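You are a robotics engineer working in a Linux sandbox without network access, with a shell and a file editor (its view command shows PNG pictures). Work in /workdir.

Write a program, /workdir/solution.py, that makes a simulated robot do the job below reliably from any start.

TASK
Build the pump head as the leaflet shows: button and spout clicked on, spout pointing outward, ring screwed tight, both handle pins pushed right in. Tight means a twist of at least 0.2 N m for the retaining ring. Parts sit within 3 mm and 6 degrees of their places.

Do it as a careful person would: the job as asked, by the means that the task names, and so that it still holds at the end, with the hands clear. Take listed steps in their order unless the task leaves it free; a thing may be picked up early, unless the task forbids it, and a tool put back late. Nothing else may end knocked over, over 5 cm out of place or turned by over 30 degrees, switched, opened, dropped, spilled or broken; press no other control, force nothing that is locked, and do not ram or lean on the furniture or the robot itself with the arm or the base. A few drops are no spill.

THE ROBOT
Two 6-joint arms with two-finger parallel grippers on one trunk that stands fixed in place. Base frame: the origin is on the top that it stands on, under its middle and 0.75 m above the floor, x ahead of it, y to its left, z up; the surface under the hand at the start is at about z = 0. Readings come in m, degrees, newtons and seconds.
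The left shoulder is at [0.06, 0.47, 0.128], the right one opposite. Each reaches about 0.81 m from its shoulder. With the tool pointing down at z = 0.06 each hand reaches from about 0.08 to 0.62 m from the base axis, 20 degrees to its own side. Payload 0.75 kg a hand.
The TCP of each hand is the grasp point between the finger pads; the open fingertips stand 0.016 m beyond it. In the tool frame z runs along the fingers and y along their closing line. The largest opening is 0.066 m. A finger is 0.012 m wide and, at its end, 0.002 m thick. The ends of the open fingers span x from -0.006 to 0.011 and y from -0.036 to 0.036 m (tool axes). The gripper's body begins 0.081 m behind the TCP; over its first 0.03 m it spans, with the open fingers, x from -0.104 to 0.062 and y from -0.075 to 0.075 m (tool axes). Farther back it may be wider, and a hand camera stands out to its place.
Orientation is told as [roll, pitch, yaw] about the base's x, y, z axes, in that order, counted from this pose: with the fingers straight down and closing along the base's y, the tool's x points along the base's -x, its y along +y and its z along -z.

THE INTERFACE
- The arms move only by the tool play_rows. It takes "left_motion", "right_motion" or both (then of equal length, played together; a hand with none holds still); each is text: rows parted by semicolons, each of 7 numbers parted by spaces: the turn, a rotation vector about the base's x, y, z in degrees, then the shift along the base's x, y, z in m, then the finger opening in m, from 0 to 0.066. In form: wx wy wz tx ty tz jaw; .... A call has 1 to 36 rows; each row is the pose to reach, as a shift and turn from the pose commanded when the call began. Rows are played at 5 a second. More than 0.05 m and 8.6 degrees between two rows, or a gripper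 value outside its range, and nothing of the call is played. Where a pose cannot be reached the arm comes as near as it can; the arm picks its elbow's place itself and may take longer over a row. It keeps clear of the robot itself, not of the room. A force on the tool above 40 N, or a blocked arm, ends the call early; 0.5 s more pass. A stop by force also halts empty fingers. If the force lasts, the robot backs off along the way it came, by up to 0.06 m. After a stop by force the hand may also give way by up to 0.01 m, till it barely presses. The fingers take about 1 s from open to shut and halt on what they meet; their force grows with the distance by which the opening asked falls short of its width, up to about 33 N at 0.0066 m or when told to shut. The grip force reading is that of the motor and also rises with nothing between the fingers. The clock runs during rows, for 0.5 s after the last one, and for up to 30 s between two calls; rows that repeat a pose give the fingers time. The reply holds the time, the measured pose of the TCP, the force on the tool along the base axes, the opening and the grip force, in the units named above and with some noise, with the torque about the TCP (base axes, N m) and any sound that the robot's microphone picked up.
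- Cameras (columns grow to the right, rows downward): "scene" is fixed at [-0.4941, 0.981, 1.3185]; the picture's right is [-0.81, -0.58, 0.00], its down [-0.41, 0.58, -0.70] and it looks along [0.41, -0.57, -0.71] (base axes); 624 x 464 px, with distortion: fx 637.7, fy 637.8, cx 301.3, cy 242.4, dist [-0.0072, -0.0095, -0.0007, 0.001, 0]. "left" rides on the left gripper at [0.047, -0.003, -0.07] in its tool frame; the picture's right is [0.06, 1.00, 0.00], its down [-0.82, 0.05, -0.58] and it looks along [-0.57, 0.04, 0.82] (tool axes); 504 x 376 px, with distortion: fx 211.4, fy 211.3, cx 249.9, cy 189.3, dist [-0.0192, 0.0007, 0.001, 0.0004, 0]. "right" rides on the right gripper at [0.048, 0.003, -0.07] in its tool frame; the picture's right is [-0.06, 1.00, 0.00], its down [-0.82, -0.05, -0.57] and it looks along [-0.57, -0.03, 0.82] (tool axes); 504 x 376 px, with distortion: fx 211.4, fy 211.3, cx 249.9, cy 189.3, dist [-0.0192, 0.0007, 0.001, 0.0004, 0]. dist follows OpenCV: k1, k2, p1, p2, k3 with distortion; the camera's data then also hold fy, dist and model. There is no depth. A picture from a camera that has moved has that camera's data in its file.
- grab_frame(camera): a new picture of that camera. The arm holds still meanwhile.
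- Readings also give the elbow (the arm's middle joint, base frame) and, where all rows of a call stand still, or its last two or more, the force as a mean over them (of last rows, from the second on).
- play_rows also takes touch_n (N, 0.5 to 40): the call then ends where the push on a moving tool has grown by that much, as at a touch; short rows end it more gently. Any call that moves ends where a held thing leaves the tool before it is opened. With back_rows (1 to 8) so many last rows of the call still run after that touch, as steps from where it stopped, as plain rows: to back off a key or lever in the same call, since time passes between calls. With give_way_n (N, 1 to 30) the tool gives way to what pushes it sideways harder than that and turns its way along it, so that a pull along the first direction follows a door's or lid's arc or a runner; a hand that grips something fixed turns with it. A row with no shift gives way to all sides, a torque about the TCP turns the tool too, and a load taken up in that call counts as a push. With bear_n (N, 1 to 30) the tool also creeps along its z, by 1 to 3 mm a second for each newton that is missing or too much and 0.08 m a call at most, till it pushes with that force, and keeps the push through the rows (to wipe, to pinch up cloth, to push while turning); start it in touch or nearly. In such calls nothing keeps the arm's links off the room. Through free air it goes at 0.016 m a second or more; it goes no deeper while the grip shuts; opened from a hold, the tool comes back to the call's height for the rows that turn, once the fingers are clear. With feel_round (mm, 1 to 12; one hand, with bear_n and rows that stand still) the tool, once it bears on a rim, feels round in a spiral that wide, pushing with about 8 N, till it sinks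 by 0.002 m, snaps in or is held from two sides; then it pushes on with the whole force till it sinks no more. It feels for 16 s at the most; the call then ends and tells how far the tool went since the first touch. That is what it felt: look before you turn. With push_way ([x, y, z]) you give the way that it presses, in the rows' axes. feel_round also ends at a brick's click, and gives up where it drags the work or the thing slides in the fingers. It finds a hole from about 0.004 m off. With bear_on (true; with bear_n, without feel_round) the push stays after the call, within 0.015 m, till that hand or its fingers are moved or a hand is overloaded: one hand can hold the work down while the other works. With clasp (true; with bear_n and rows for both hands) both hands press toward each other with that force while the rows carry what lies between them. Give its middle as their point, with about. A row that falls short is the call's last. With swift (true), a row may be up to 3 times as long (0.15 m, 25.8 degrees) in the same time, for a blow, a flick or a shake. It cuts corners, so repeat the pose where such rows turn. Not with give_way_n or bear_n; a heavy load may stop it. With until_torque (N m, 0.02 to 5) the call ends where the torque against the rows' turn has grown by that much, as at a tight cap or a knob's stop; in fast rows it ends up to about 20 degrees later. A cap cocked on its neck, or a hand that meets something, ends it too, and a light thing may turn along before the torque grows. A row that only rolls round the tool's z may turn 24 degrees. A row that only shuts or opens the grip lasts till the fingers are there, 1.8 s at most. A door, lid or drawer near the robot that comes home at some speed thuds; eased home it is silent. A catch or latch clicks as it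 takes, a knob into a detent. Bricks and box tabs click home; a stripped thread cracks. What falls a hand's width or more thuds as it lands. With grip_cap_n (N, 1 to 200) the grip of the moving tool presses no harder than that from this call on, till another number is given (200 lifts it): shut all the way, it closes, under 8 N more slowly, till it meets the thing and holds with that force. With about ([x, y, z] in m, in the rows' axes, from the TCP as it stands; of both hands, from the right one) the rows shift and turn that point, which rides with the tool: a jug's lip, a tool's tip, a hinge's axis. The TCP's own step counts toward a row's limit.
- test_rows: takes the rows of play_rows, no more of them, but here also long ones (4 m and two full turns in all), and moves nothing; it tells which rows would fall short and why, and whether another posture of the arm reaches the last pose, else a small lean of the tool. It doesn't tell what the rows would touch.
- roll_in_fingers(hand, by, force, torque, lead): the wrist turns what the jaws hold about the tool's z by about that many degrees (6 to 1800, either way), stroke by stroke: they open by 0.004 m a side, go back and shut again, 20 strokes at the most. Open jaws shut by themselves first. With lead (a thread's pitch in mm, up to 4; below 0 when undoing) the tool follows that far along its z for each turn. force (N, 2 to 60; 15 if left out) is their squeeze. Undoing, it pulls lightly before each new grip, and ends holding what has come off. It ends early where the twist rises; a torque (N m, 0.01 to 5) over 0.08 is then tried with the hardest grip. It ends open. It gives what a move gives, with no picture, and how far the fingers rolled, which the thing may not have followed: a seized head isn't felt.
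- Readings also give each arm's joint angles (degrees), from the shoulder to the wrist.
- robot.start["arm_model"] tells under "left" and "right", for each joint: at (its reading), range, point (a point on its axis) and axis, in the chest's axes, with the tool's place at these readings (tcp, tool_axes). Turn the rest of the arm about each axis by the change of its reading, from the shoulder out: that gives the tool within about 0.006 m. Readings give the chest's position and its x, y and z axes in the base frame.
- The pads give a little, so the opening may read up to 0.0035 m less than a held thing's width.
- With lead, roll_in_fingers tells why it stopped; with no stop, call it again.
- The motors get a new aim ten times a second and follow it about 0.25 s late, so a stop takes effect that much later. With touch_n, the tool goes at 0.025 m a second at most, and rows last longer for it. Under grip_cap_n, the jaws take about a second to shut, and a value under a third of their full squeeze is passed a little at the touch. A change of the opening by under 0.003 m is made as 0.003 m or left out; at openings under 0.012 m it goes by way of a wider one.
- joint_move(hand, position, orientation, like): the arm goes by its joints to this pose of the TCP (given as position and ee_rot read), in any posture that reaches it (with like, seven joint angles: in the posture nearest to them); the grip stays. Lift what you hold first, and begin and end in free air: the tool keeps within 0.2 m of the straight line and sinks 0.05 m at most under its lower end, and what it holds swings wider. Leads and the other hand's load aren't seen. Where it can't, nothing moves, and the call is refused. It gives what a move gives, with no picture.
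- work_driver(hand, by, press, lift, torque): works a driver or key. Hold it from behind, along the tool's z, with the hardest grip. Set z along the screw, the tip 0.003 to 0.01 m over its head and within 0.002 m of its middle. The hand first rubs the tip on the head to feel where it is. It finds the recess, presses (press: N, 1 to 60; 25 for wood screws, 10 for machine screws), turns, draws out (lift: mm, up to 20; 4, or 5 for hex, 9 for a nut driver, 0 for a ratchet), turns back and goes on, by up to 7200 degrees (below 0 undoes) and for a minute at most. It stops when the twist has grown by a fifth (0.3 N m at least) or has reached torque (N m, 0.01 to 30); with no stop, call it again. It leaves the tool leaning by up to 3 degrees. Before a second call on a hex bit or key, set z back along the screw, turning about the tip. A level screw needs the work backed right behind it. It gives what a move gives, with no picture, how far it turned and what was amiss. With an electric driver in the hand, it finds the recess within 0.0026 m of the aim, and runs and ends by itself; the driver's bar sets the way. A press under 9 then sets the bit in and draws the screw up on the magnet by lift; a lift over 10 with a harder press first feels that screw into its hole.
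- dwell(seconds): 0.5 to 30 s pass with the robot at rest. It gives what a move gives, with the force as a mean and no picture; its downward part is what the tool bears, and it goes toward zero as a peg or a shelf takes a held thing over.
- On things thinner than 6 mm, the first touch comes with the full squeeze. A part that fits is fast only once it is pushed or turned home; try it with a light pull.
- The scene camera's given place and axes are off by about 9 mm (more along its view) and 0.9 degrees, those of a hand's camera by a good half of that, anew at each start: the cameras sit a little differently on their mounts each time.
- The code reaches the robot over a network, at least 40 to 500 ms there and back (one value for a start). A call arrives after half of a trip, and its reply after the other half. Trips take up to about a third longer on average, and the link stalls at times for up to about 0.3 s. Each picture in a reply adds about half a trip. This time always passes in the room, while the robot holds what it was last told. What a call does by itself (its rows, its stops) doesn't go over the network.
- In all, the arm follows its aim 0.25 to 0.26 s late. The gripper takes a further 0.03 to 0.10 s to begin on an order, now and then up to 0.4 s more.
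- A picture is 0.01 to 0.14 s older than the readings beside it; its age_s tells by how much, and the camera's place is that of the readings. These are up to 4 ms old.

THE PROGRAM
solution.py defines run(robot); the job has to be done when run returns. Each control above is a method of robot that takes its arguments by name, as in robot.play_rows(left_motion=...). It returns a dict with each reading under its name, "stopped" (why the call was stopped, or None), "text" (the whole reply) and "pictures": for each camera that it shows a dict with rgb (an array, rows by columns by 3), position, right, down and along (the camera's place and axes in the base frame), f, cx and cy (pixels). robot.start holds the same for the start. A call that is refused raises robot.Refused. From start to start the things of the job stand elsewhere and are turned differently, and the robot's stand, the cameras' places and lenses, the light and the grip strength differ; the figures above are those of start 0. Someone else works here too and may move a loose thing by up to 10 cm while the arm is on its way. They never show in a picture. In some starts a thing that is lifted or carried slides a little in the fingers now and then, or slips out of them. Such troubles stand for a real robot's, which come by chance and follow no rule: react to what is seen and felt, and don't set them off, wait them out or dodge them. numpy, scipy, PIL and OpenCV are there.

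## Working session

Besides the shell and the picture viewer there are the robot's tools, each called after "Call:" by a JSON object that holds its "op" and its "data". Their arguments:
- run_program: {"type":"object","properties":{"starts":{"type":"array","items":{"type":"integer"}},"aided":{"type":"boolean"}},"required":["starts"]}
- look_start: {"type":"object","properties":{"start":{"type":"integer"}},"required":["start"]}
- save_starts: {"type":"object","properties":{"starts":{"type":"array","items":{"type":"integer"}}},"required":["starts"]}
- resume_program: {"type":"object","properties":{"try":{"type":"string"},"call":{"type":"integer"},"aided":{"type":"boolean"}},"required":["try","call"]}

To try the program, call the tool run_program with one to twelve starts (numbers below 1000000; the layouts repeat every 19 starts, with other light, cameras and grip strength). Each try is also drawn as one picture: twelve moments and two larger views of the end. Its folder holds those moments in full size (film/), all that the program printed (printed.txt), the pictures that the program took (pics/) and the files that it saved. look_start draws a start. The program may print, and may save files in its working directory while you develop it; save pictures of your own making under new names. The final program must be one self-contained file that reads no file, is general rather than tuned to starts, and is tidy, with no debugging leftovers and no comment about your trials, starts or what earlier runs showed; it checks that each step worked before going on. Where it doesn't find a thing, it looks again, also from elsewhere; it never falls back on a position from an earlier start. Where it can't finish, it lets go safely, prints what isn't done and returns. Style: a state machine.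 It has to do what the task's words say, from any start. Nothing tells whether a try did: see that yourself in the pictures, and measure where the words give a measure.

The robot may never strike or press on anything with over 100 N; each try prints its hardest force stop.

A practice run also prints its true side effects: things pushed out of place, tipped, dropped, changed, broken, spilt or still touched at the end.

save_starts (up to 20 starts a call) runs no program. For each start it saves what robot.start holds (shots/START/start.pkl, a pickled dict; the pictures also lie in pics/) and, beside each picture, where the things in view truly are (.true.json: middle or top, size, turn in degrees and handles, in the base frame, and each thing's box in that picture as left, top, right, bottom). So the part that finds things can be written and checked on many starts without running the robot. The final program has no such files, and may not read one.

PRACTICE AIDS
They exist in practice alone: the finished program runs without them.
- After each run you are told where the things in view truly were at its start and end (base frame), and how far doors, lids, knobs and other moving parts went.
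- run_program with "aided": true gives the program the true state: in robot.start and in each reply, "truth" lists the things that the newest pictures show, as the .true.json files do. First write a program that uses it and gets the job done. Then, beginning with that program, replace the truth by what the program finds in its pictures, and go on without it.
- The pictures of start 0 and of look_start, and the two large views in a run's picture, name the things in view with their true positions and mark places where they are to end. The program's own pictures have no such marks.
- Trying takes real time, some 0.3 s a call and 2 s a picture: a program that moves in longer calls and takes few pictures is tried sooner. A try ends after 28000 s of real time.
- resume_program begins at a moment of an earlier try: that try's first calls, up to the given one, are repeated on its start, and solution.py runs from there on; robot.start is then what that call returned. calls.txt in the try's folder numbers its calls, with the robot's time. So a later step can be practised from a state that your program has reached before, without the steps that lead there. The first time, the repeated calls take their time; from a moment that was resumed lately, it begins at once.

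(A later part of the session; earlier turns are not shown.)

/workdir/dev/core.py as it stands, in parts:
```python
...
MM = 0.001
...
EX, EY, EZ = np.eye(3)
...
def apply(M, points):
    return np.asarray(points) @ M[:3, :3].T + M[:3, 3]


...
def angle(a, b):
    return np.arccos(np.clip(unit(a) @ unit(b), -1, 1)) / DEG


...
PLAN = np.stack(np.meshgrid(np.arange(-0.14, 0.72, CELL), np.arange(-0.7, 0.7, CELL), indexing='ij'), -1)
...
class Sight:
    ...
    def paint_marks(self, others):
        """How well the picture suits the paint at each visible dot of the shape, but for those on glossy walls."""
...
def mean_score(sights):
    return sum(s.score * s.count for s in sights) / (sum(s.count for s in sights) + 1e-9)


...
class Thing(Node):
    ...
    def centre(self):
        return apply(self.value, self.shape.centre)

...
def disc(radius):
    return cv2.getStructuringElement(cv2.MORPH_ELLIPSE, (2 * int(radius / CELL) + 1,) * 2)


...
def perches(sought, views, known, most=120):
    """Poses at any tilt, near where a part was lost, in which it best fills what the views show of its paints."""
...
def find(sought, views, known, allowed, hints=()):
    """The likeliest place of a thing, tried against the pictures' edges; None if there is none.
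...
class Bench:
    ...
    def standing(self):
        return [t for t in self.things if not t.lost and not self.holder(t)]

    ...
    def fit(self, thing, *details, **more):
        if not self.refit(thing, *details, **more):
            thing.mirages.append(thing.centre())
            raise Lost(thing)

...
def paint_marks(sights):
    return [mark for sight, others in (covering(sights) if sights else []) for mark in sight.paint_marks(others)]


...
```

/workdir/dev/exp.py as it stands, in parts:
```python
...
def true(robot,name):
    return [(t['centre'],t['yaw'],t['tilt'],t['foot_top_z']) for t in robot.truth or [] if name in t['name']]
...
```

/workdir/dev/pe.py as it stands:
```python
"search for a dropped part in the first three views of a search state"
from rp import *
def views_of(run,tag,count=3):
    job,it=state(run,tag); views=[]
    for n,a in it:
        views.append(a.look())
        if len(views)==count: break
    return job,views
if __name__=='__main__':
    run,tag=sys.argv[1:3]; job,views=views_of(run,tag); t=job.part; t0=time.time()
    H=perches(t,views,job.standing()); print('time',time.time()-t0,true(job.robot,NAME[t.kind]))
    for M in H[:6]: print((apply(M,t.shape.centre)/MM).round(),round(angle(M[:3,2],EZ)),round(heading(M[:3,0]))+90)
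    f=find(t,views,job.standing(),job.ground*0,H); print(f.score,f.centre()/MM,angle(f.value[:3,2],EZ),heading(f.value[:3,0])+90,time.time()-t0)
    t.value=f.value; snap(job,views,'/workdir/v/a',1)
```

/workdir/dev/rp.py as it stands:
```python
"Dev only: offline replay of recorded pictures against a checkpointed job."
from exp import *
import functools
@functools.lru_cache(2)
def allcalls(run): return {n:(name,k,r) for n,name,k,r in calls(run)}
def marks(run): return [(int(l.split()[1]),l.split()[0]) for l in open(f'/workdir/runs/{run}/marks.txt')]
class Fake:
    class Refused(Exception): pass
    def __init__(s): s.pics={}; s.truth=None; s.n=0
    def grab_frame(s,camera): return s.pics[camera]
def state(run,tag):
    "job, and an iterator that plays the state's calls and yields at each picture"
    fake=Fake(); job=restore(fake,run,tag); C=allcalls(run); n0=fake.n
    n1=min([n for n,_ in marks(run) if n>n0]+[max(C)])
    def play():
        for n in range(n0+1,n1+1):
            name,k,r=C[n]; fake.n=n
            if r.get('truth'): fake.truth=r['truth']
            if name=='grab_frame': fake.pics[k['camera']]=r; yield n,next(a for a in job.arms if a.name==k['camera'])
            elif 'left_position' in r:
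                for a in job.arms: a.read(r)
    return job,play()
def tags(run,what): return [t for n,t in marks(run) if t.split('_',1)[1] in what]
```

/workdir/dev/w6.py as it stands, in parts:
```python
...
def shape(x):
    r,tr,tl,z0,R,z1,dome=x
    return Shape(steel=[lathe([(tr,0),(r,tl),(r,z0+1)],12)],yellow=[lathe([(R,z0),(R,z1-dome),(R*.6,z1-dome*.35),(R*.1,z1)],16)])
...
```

View /workdir/v/a.png

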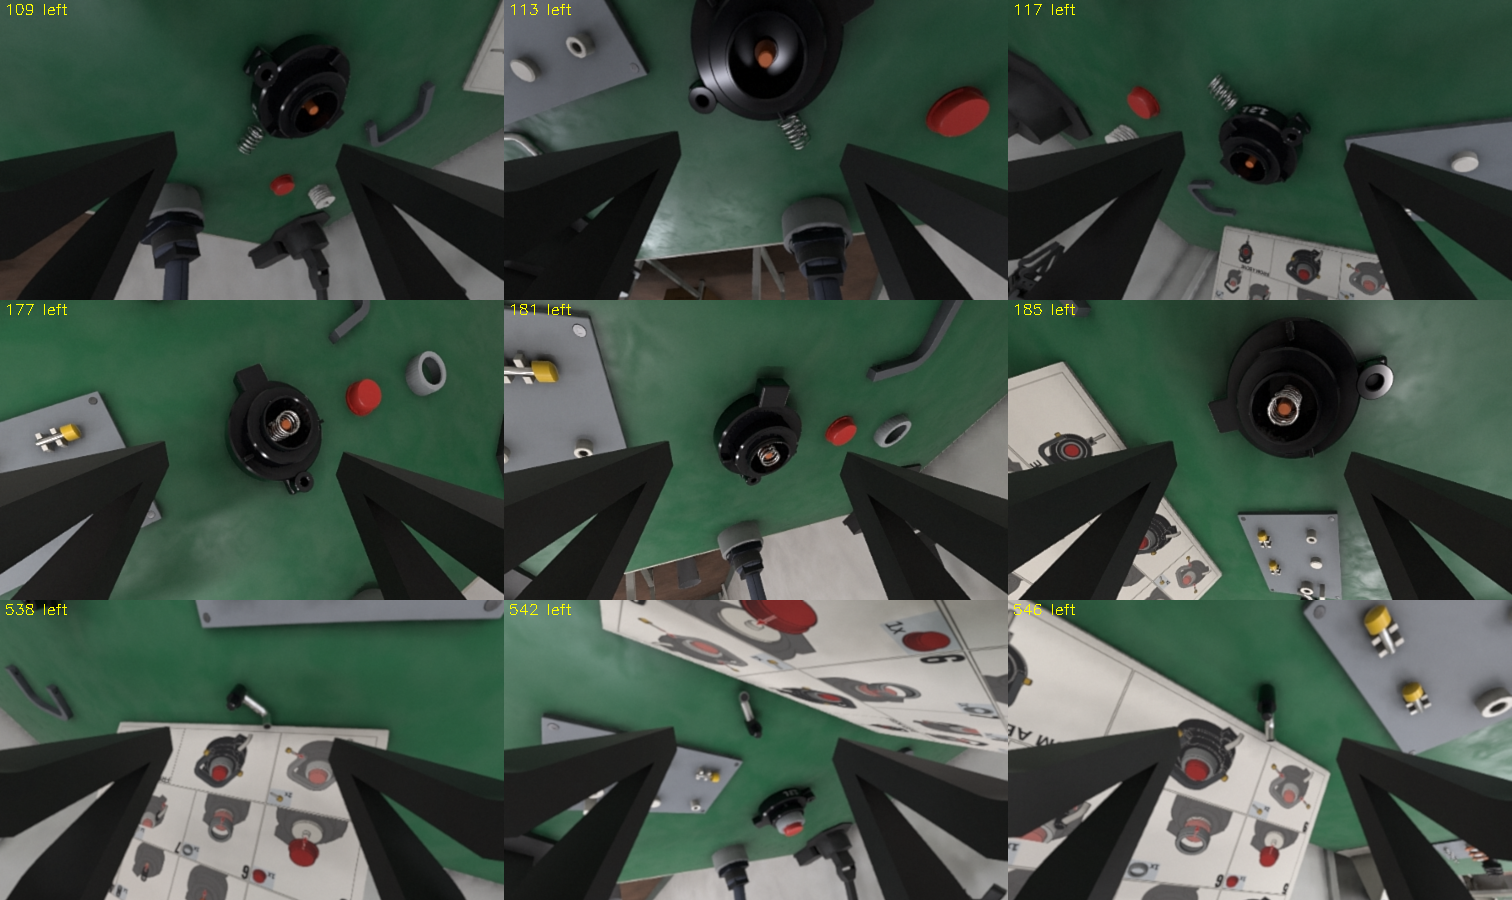

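```bash
cd /workdir/dev; export OMP_NUM_THREADS=1 OPENBLAS_NUM_THREADS=1; cat > pe2.py <<'E'
"candidates of a search for a dropped part"
from pe import *
import core
run,tag=sys.argv[1:3]; job,views=views_of(run,tag); t=job.part; job.fit(job.pump,views); known=job.standing(); T=true(job.robot,NAME[t.kind]); print(T)
real=core.adjust
def adjust(s,*a):
    real(s,*a); th=s[0].node; print('  ',(th.centre()/MM).round(),round(angle(th.value[:3,2],EZ)),'sc %.2f paint %.2f'%(mean_score(s),np.mean(paint_marks(s))),np.array([x.score for x in s if x.weight]))
core.adjust=adjust
near=cv2.erode(job.ground,disc(0.01))*(np.linalg.norm(PLAN-t.centre()[:2],axis=2)<0.18)
H=perches(t,views,known)
for M in H[:4]: print((apply(M,t.shape.centre)/MM).round(),round(angle(M[:3,2],EZ)))
print('near truth',[i for i,M in enumerate(H) if np.linalg.norm(apply(M,t.shape.centre)-T[0][0])<0.012][:10])
find(t,views,known,near,[(-0.05,M) for M in H]); print('flat only'); find(t,views,known,near)
E
python3 pe2.py 038_start42 105_search
```

```text
[([0.171, 0.006, 0.011], -72.0, 90, [0.0, 0.023])]
[182.   8.  14.] 87
[182.   8.  14.] 78
[182.   4.  18.] 0
[182.   8.  18.] 9
near truth [0, 1, 4, 7, 9, 15, 35, 40, 41, 43]
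   [304. 223.  27.] 0 sc 0.32 paint 0.71 [0.33 0.3 ]
   [177.   6.  12.] 91 sc 0.37 paint 0.70 [0.36 0.33 0.4 ]
   [177.   6.  12.] 89 sc 0.36 paint 0.74 [0.35 0.35 0.38]
   [176.   7.  11.] 92 sc 0.32 paint 0.72 [0.31 0.33 0.31]
   [193.  14.  12.] 91 sc 0.27 paint 0.68 [0.26 0.22 0.33]
   [177.   5.  12.] 89 sc 0.36 paint 0.73 [0.34 0.35 0.38]
flat only
   [304. 223.  27.] 0 sc 0.32 paint 0.71 [0.33 0.3 ]
   [177.   6.  12.] 91 sc 0.37 paint 0.70 [0.36 0.33 0.4 ]
   [177.   6.  12.] 89 sc 0.36 paint 0.74 [0.35 0.35 0.38]
   [176.   7.  11.] 92 sc 0.32 paint 0.72 [0.31 0.33 0.31]
   [193.  14.  12.] 91 sc 0.27 paint 0.68 [0.26 0.22 0.33]
   [191.  10.  11.] 90 sc 0.31 paint 0.77 [0.33 0.31 0.29]
```

```bash
cd /workdir; ls; wc -l src/*
```

```text
build.py
dev
pics
runs
shots
show_all.py
solution.py
src
start0
v
    18 src/00_head.py
    82 src/10_poses.py
    97 src/20_mesh.py
    74 src/30_models.py
   168 src/40_views.py
   170 src/50_fit.py
   258 src/55_search.py
    62 src/60_kinematics.py
   113 src/65_eye.py
   240 src/70_arm.py
    79 src/75_grips.py
   270 src/80_bench.py
   230 src/82_plans.py
    94 src/85_hands.py
   192 src/88_fitting.py
   224 src/90_job.py
  2371 total
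```

```bash
cd /workdir; cat src/55_search.py src/75_grips.py
```

```text
# ------------------------------------------------------------------------------------ finding the parts

SOLID = 0.15                                                 # the weight of a thing's area against its edges
LAYERS = (4 + 8 * np.arange(7)) * MM
UPSIDE_DOWN, ON_SIDE = turn(EX, 180), turn(EY, 90)
RESTS = {                                                    # the ways in which each part can lie
    'tray': [np.eye(4)], 'housing': [np.eye(4)], 'handle': [np.eye(4)],
    'bellows': [np.eye(4), ON_SIDE, turn(EY, 156)], 'ring': [np.eye(4), UPSIDE_DOWN],
    'button': [np.eye(4), UPSIDE_DOWN], 'valve': [np.eye(4), UPSIDE_DOWN, turn(EY, 73), turn(EY, 99)],
    'pin': [ON_SIDE, turn(EY, 80), UPSIDE_DOWN], 'spout': [np.eye(4), turn(EX, 90), turn(EX, -90)],
    'spring': [np.eye(4), ON_SIDE],
}
CRADLES = {                                                  # where the tray is shaped to hold a part
    'pin': [shift(36, y, 16) @ turn(EX, 90) for y in (-46.5, 28.5)], 'valve': [shift(-35, -75, 9)],
    'spout': [shift(-12, 65, 10.5) @ turn(EZ, 180)], 'spring': [shift(-35, -10, 8)],
}
ROBOT = [(0, 0, 0.05), (0.045, 0.47, 0.105), (0.045, -0.47, 0.105)]   # its three feet: x, y, radius
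ROUND = {'valve', 'spring', 'bellows', 'button', 'ring', 'pin'}
CLICKING = {'button', 'spout'}


class Thing(Node):
    """The tray or a part, where it was last seen."""

    def __init__(self, kind, M=np.eye(4), shape=None):
        super().__init__(M)
        self.kind, self.shape, self.score = kind, shape or SHAPES[kind], 0.0
        self.lost, self.searches, self.misses = True, 0, 0
        self.unfit = kind in CLICKING                        # known not to be home, whatever the pictures show
        self.mirages = []                                    # the places at which it was sought in vain

    def centre(self):
        return apply(self.value, self.shape.centre)

    def dots(self):
        return apply(self.value, self.shape.dots)

    def among(self, places):
        return any(np.linalg.norm(place - self.centre()) < 0.012 for place in places)

    def spun(self, degrees):
        """Its pose if it were turned about the upright through its middle."""
        middle = self.value[:3, 3] if self.kind == 'housing' else self.centre()
        return pose(p=middle) @ turn(EZ, degrees) @ pose(p=-middle) @ self.value

    def lowest(self):
        return apply(self.value, self.shape.corners)[:, 2].min()

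    def resting(self, loose=10, sinking=0.7):
        """The tie that keeps it near where it is, and level on the mat if it stands there on a flat side."""
        level = pose(exp_turn(np.cross(self.value[:3, 2], EZ) * np.sign(self.value[2, 2]))) @ self.value
        level[:3, 3] = self.value[:3, 3]
        if abs(self.value[2, 2]) < 0.99 or self.kind == 'spout':
            return tie(self, self.value.copy(), [loose, loose, 4, 8, 8, 15])
        on_mat = self.lowest() < (15 if self.shape.radius > 0.04 else 4) * MM
        level[2, 3] -= apply(level, self.shape.corners)[:, 2].min() * on_mat
        return tie(self, level, [loose, loose, sinking if on_mat else 4, 0.4, 0.4, 15])


def cells(points):
    """The rows and columns of the plan's cells under some points."""
    index = np.round((points[..., :2] - PLAN[0, 0]) / CELL).astype(int)
    return tuple(np.moveaxis(np.clip(index, 0, np.array(PLAN.shape[:2]) - 1), -1, 0))


def disc(radius):
    return cv2.getStructuringElement(cv2.MORPH_ELLIPSE, (2 * int(radius / CELL) + 1,) * 2)


def footprint(thing):
    """1 in the plan's cells under a thing, else 0."""
    outline = cv2.convexHull(np.stack(cells(apply(thing.value, thing.shape.corners))[::-1], 1).astype(np.int32))
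    return cv2.fillConvexPoly(np.zeros(PLAN.shape[:2], np.uint8), outline, 1)


def layers(views, paints, known, heights=LAYERS):
    """How well each cell of each layer suits each of the paints, by all views in which no known thing hides it."""
    total = np.zeros((len(heights),) + PLAN.shape[:2] + (len(paints) + 1,), np.float32)
    for view in views:
        C = inverse(view.camera.value)
        hiding = [t.shape.triangles(C @ t.value)[(t.shape.paint == PAINTS.index('white')) | (t.kind != 'tray')]
                  for t in known]
        weight = view.beside(np.vstack([view.covers] + hiding)) * ramp(view.steepness(), 0.45, 1) ** 2
        image = np.dstack([view.paints()[..., paints] * weight[..., None], 255 * weight])
        for layer, height in zip(total, heights):
            layer += view.plan(image, height)
    return (total[..., :-1] + 3) / (total[..., -1:] + 10)


def open_ground(views, known):
    """1 in the cells that are not under the robot, the leaflet or anything else large and unknown."""
    blocked = (layers(views, [PAINTS.index('green')], [], [0])[0, ..., 0] < 0.5).astype(np.uint8)
    for thing in known:
        blocked &= 1 - footprint(thing)
    blocked = cv2.morphologyEx(blocked, cv2.MORPH_OPEN, np.ones((61, 61), np.uint8))
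    for x, y, radius in ROBOT:
        blocked[np.hypot(*(PLAN - [x, y]).T).T < radius] = 1
    return 1 - blocked


def guesses(kind, views, known, allowed):
    """For each way to lie, the poses at which a part's paints best fill its shape and end at its outline."""
    shape = SHAPES[kind]
    paints, paint = np.unique(shape.paint[shape.dot_face], return_inverse=True)
    volume = layers(views, paints, known)
    steps = np.array(volume.strides) // volume.itemsize
    likely = (volume[..., np.bincount(paint).argmax()] > 0.35).any(0).astype(np.uint8)
    places = cv2.dilate(likely, disc(0.04 if kind in ('handle', 'ring', 'spout') else 0.01)) & allowed
    stride = 4 if kind == 'tray' else 2 if shape.radius > 0.02 else 1
    rows, columns = np.array(np.nonzero(places[::stride, ::stride])) * stride
    raised = sum((footprint(t)[rows, columns] for t in known if t.kind == 'tray'), 0 * rows)
    spots = np.c_[PLAN[rows, columns], raised * 8 * MM]
    flat = np.c_[raised, rows, columns] @ steps[:3]
    for rest in RESTS[kind] if len(rows) else []:
        spins, poses, scores = 1 if kind in ROUND and abs(rest[2, 2]) > 0.99 else 24, [], []
        for yaw in np.arange(spins) * 360 / spins:
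            M = turn(EZ, yaw) @ rest
            M[:3, 3] = -apply(M, shape.centre) * [1, 1, 0] - apply(M, shape.corners)[:, 2].min() * EZ
            inner = apply(M, shape.dots)
            halo = inner + 9 * MM * unit(shape.normals[shape.dot_face] @ M[:3, :3].T * [1, 1, 0])
            clear = shape.few[cKDTree(inner[:, :2]).query(halo[shape.few, :2])[0] > 7 * MM]
            filled = []
            for points, k in ((inner, shape.few), (halo, clear)):
                layer = np.abs(points[k, 2:] - LAYERS[:-1]).argmin(1)
                offsets = np.c_[layer, np.round(points[k, :2] / CELL).astype(int), paint[k]] @ steps
                filled.append(volume.take(flat[:, None] + offsets, mode='clip').mean(1))
            poses.append(M)
            scores.append(filled[0] - 0.8 * filled[1])
        scores, yaws = np.array(scores), np.arange(spins) * 360 / spins
        for _ in range(6 if spins == 1 or shape.radius > 0.04 else 14):
            i, j = np.unravel_index(scores.argmax(), scores.shape)
            yield scores[i, j], pose(p=spots[j]) @ poses[i]
            alike = abs((yaws - yaws[i] + 180) % 360 - 180) < 25
            scores[np.ix_(alike, np.linalg.norm(spots - spots[j], axis=1) < 0.6 * shape.radius)] = -1


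def relief(known):
    """The height of the known things over each of the plan's cells."""
    heights, dots = np.zeros(PLAN.shape[:2], np.float32), np.vstack([t.dots() for t in known])
    np.maximum.at(heights, cells(dots), dots[:, 2])
    return cv2.morphologyEx(heights, cv2.MORPH_CLOSE, np.ones((3, 3)))


def perches(sought, views, known, most=120):
    """Poses at any tilt, near where a part was lost, in which it best fills what the views show of its paints."""
    shape, heights, reach = sought.shape, (np.arange(-20, 45) + 0.5) * 2 * CELL, 30
    paints, paint = np.unique(shape.paint[shape.dot_face], return_inverse=True)
    rows, columns = (np.clip(c + 2 * np.arange(-50, 51), 0, n - 1) for c, n in zip(cells(sought.centre()), PLAN.shape))
    volume = np.zeros((len(heights), len(rows), len(columns), len(paints)), np.float32)
    for k in np.flatnonzero((heights > 0) & (heights < 0.1)):
        volume[k] = sum(layers(views, paints, hiding, heights[k:k + 1])[0][rows][:, columns] for hiding in (known, []))
    volume[heights[:, None, None] < cv2.erode(relief(known), np.ones((5, 5)))[rows][:, columns]] = -1
    volume, found = np.moveaxis(volume, -1, 0).copy(), []
    for k, spin in itertools.product(range(180), [0] if sought.kind in ROUND else range(0, 360, 15)):
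        M = turn(EZ, 137.5 * k) @ turn(EY, np.arccos(1 - k / 90) / DEG) @ turn(EZ, spin) @ pose(p=-shape.centre)
        if M[2, 2] > {'handle': 0.5, 'spring': 0}.get(sought.kind, -1):          # these two are alike both ways up
            steps = np.round(apply(M, shape.dots[shape.few[::2]]) / (2 * CELL)).astype(int) + 20
            filling = sum(volume[p, z:z + 21, x:x + 2 * reach + 1, y:y + 2 * reach + 1]
                          for p, (x, y, z) in zip(paint[shape.few[::2]], steps))
            z, x, y = np.unravel_index(filling.argmax(), filling.shape)
            found.append((-filling.max(), pose(p=[*PLAN[rows[x + 20], columns[y + 20]], heights[z + 20]]) @ M))
    return [M for _, M in sorted(found, key=first)[:most]]


def find(sought, views, known, allowed, hints=()):
    """The likeliest place of a thing, tried against the pictures' edges; None if there is none.

    Hints are further poses to try, each with a liking for it."""
    kind = sought.kind
    free = allowed * np.prod([1 - footprint(t) for t in known if t.kind not in ('tray', 'handle')], 0, np.uint8)
    trials = [(0.2 * filling - 0.08 * (kind != 'spout' and abs(M[2, 2] - RESTS[kind][0][2, 2]) > 0.3), M)
              for filling, M in guesses(kind, views, known, free)]
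    trials += [(0.15, tray.value @ M) for tray in known if tray.kind == 'tray' for M in CRADLES.get(kind, [])]
    trials += hints
    tried, fitted, twins = [], [], [t.centre() for t in known if t.kind == kind]
    for liking, M in trials:
        thing = Thing(kind, M, sought.shape)
        sights = sights_of(thing, views, known)
        if sights and not thing.among(twins):
            shifts = grid((6, 1.5), (6, 1.5), (3 * (kind in ('pin', 'spout')), 3)) * MM
            tried.append((slide(sights, [M], shifts) + liking, liking, sights))
    for _, liking, sights in sorted(tried, key=lambda t: -t[0])[:6]:
        thing = sights[0].node
        tilt, low = angle(thing.value[:3, 2], EZ), thing.lowest() * (thing.lowest() > 14 * MM)
        adjust(sights, [thing.resting()], (5, 3, 2))
        thing.score = mean_score(sights) - 0.15 * thing.among(sought.mirages)
        risen, tipped = abs(thing.lowest() - low - 5 * MM) / MM, abs(angle(thing.value[:3, 2], EZ) - tilt)
        fitted.append((thing.score + liking - 0.3 * ramp(risen, 6.5, 12) - 0.3 * ramp(tipped, 12, 22), thing))
    return max(fitted, key=first)[1] if fitted else None


def fixed(node):
    return Node(node.value, free=False)


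def sights_of(thing, views, others, most=4):
    """The sights of a thing in the nearest views that show it, followed by those of what may cover it there."""
    def seen(view):
        uv = view.project(apply(inverse(view.camera.value), thing.dots()[thing.shape.few]))
        return sample(view.free, uv[None]).mean() / np.linalg.norm(view.camera.value[:3, 3] - thing.centre())

    views = sorted((view for view in views if seen(view) > 1), key=lambda view: -seen(view))[:most]
    near = [t for t in others if t is not thing and np.linalg.norm(t.centre() - thing.centre()) < 0.1 + t.shape.radius]
    return [Sight(view, t.shape, t, weight=float(t is thing), camera=fixed(view.camera))
            for t in [thing] + near for view in views]


def slide(sights, poses, shifts, riders=(), blur=1.5):
    """Puts the first sight's node at the pose and shift that the pictures support best; returns that support.

    Other nodes may ride along with the shift."""
    node, best = sights[0].node, (-np.inf, None, None)
    for node.value in poses:
        support, count = np.zeros(len(shifts)), 10
        for sight, others in covering(sights):
            way = (sight.node in [node, *riders]) - (sight.camera in riders)
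            if way:
                M, moves = sight.pose(), way * shifts @ sight.camera.value[:3, :3]
                directions, dots, k = sight.trace(others, spacing=4), sight.upper_dots(others, 60), sight.clear
                if sight.trust[k].sum():
                    edges = apply(M, sight.points[k]), directions[k] @ M[:3, :3].T
                    support += sight.view.support(*edges, moves, blur) @ sight.trust[k]
                    count += sight.trust[k].sum()
                    if len(dots):
                        support += SOLID * sight.trust[k].sum() * (sight.view.solid(dots + moves[:, None]).mean(1) - 1)
        best = max(best, (support.max() / count, node.value, pose(p=shifts[support.argmax()])), key=first)
    node.value = best[1]
    for moved in [node, *riders]:
        moved.value = best[2] @ moved.value
    return best[0]


def orient(sights):
    """Turns the pump about its axis till the upper faces of all that juts out of it lie least on bare mat."""
    pump, scores = sights[0].node, np.zeros(120)
    shape, poses = pump.shape, [pump.value @ turn(EZ, 3 * k) for k in range(len(scores))]
    dots = shape.dots[(shape.normals[shape.dot_face, 2] > 0.5) & (np.hypot(*shape.dots[:, :2].T) > 57 * MM)]
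    for sight, others in covering(sights):
        for k, M in enumerate(inverse(sight.camera.value) @ poses):
            points = apply(M, dots)
            seen = sight.view.shows(points, [shape.triangles(M), *others])
            scores[k] += sight.view.solid(points[None])[0] @ seen
    pump.value = poses[scores.argmax()]


def bundle(views, things, reaches=(5, 3, 2)):
    """Fits the things, the cameras and the joints' errors to all views at once."""
    sights = []
    for view, thing in itertools.product(views, things):
        centre = apply(inverse(view.camera.value), thing.centre())
        if np.linalg.norm(centre) < 0.45 and angle(centre, EZ) < 62:
            sights.append(Sight(view, thing.shape, thing))
    eyes = dict.fromkeys(view.eye for view in views)
    ties = [view.eye.hold(view, [0.7, 0.7, 0.7, 0.12, 0.12, 0.12]) for view in views]
    ties += [eye.usual_errors() for eye in eyes] + [thing.resting(30) for thing in things]
    ties += [tie(eye.mount, eye.fingers_mount, [0.3, 0.3, 0.5, 0.25, 0.25, 0.25]) for eye in eyes]
    adjust(sights, ties, reaches)
    return mean_score(sights)
# ---------------------------------------------------------------------------------------------- grips

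PAD_X, TIP_Z = 2.5, 16                                       # the middle and the end of the pads in the tool's frame
SPINS = np.arange(0, 360, 15)


class Grip:
    """A way to take a part: the pads close on a site whose z is a cylinder's axis, and reach past it by a depth."""

    def __init__(self, site, width, depth, spin=0, pitch=0, pad=PAD_X):
        self.site, self.width = site @ turn(EZ, spin), width
        self.held = shift(pad, 0, TIP_Z - depth) @ inverse(turn(EY, pitch) @ DOWN)       # the site in the tool's frame
        self.tool = self.site @ inverse(self.held)                                       # the tool in the part's frame
        self.wide = np.clip(width + 9, 13.5, OPEN)


def grips(site, width, depth, pitches=(0, 10, 20), spins=SPINS):
    """Families of grips, pitched either way; those of one family differ only by a turn about the site's axis."""
    pitches = sorted({sign * pitch for pitch in pitches for sign in (1, -1)} - {-180})
    return [[Grip(site, width, depth, spin, pitch) for spin in spins] for pitch in pitches]


def singly(families):
    return [[grip] for family in families for grip in family]


def flanks(site, width, depth, spin=90, pitches=(90,)):
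    """Grips from the flat sides of the spout."""
    return singly(grips(site, width, depth, pitches, [side + a for side in (spin, spin + 180) for a in (0, -12, 12)]))


FITTING = {                                                  # grips with which a part can go to its place
    'housing': grips(shift(z=50), 53.6, 3.5),
    'pump': grips(shift(z=60), 59.8, 6),
    'valve': grips(shift(z=29), 9.8, 4, (0, 10, 20, 30)),
    'spring': grips(shift(z=29), 23, 4, (0, 10, 20, 30)),
    'bellows': grips(shift(z=42.5), 11, 3.3),
    'button': grips(shift(z=11), 40, 5),
    'ring': grips(shift(z=11), 59.8, 6),
    'spout': singly(grips(shift(z=27), 16.8, 5, spins=(0, 180))),
    'handle': singly(grips(shift(-69.9, 0, 8), 12.6, 4.5, spins=(90, 270))),
    'pin': grips(shift(z=30.5), 12.6, 4, (60, 70, 80))[3:],
}
SHIFTING = {                                                 # grips with which it can be laid elsewhere or passed on
    'valve': grips(shift(z=5), 5.2, 2.3, (65, 90, 115, 180)) + grips(shift(z=26), 9.8, 3, (45, 75, 105)),
    'spring': grips(shift(z=7), 23, 4, (65, 90, 115)) + grips(shift(z=27), 23, 4, (45,)),
    'bellows': grips(shift(z=14), 47.8, 5, (65, 90, 115, 160, 180)) + grips(shift(z=28), 47.8, 4, (0, 30, 40, 48, 54)),
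    'button': grips(shift(z=8), 41, 4, (135, 155, 180)) + grips(shift(z=11), 40, 4, (30, 40, 50)),
    'ring': grips(shift(z=8), 59.8, 4, (135, 155, 180)) + grips(shift(z=11), 59.8, 4, (30, 40, 50)),
    'spout': sum((flanks(shift(x, 0, 26.8) @ ON_SIDE, 8.6, 4) for x in (19, 26, 31)), [])
             + flanks(shift(45, 0, 15) @ turn(EY, -19), 8.6, 4) + flanks(shift(z=5), 9.4, 4)
             + flanks(shift(z=17.5) @ ON_SIDE, 35, 4),
    'handle': singly(grips(shift(-69.9, 0, 8), 12.6, 4, (35, 50), (90, 270)))
              + singly(sum((grips(shift(-30, y, 8), 12.6, 4, (0, 20, 40), (0, 180)) for y in (47.7, -47.7)), [])),
    'pin': grips(shift(z=30.5), 12.6, 4, (0, 45, 90, 105, 120)) + grips(shift(z=7), 4.4, 2, (65, 90, 115, 180)),
}


def box_corners(box):
    return np.array(list(itertools.product(*box.T)))


def clearance(M, dots, shut, opened, load=None, mat=0):
    """How many mm the hand at pose M, its fingers between two openings, keeps from the mat and from some dots."""
    boxes = [*HAND_BOXES] + ([] if load is None else [load])
    tips = box_corners(np.array([(-2, -opened / 2 - 2, TIP_Z), (8, opened / 2 + 2, TIP_Z)]))
    least = apply(M, np.vstack([tips, *map(box_corners, boxes)]) * MM)[:, 2].min() / MM - mat
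    points = M[:3, :3].T @ (dots - M[:3, 3]).T / MM
    x, y, back = points[0], abs(points[1]), TIP_Z - points[2]
    fingers = np.max([-back, back - 97, 0.94 * (-2 - 0.36 * back - x), x - 8 - 0.2 * back,
                      0.92 * (y - opened / 2 - 2 - 0.43 * back), shut / 2 + 0.1 * back - y], 0)
    gaps = [np.maximum(low[:, None] - points, points - high[:, None]).max(0) for low, high in boxes]
    return np.min([fingers, *gaps], initial=least)


def cramped(M, dots, grip, opened, mat=0):
    """The cost of the lack of room for a grip; endless if the hand would run into something."""
    room = clearance(M, dots, grip.width, opened, mat=mat)
    return 2 * ramp(room, 7, 0) ** 2 + 3 * ramp(room, 0.5, -1) if room > -1 else np.inf
```

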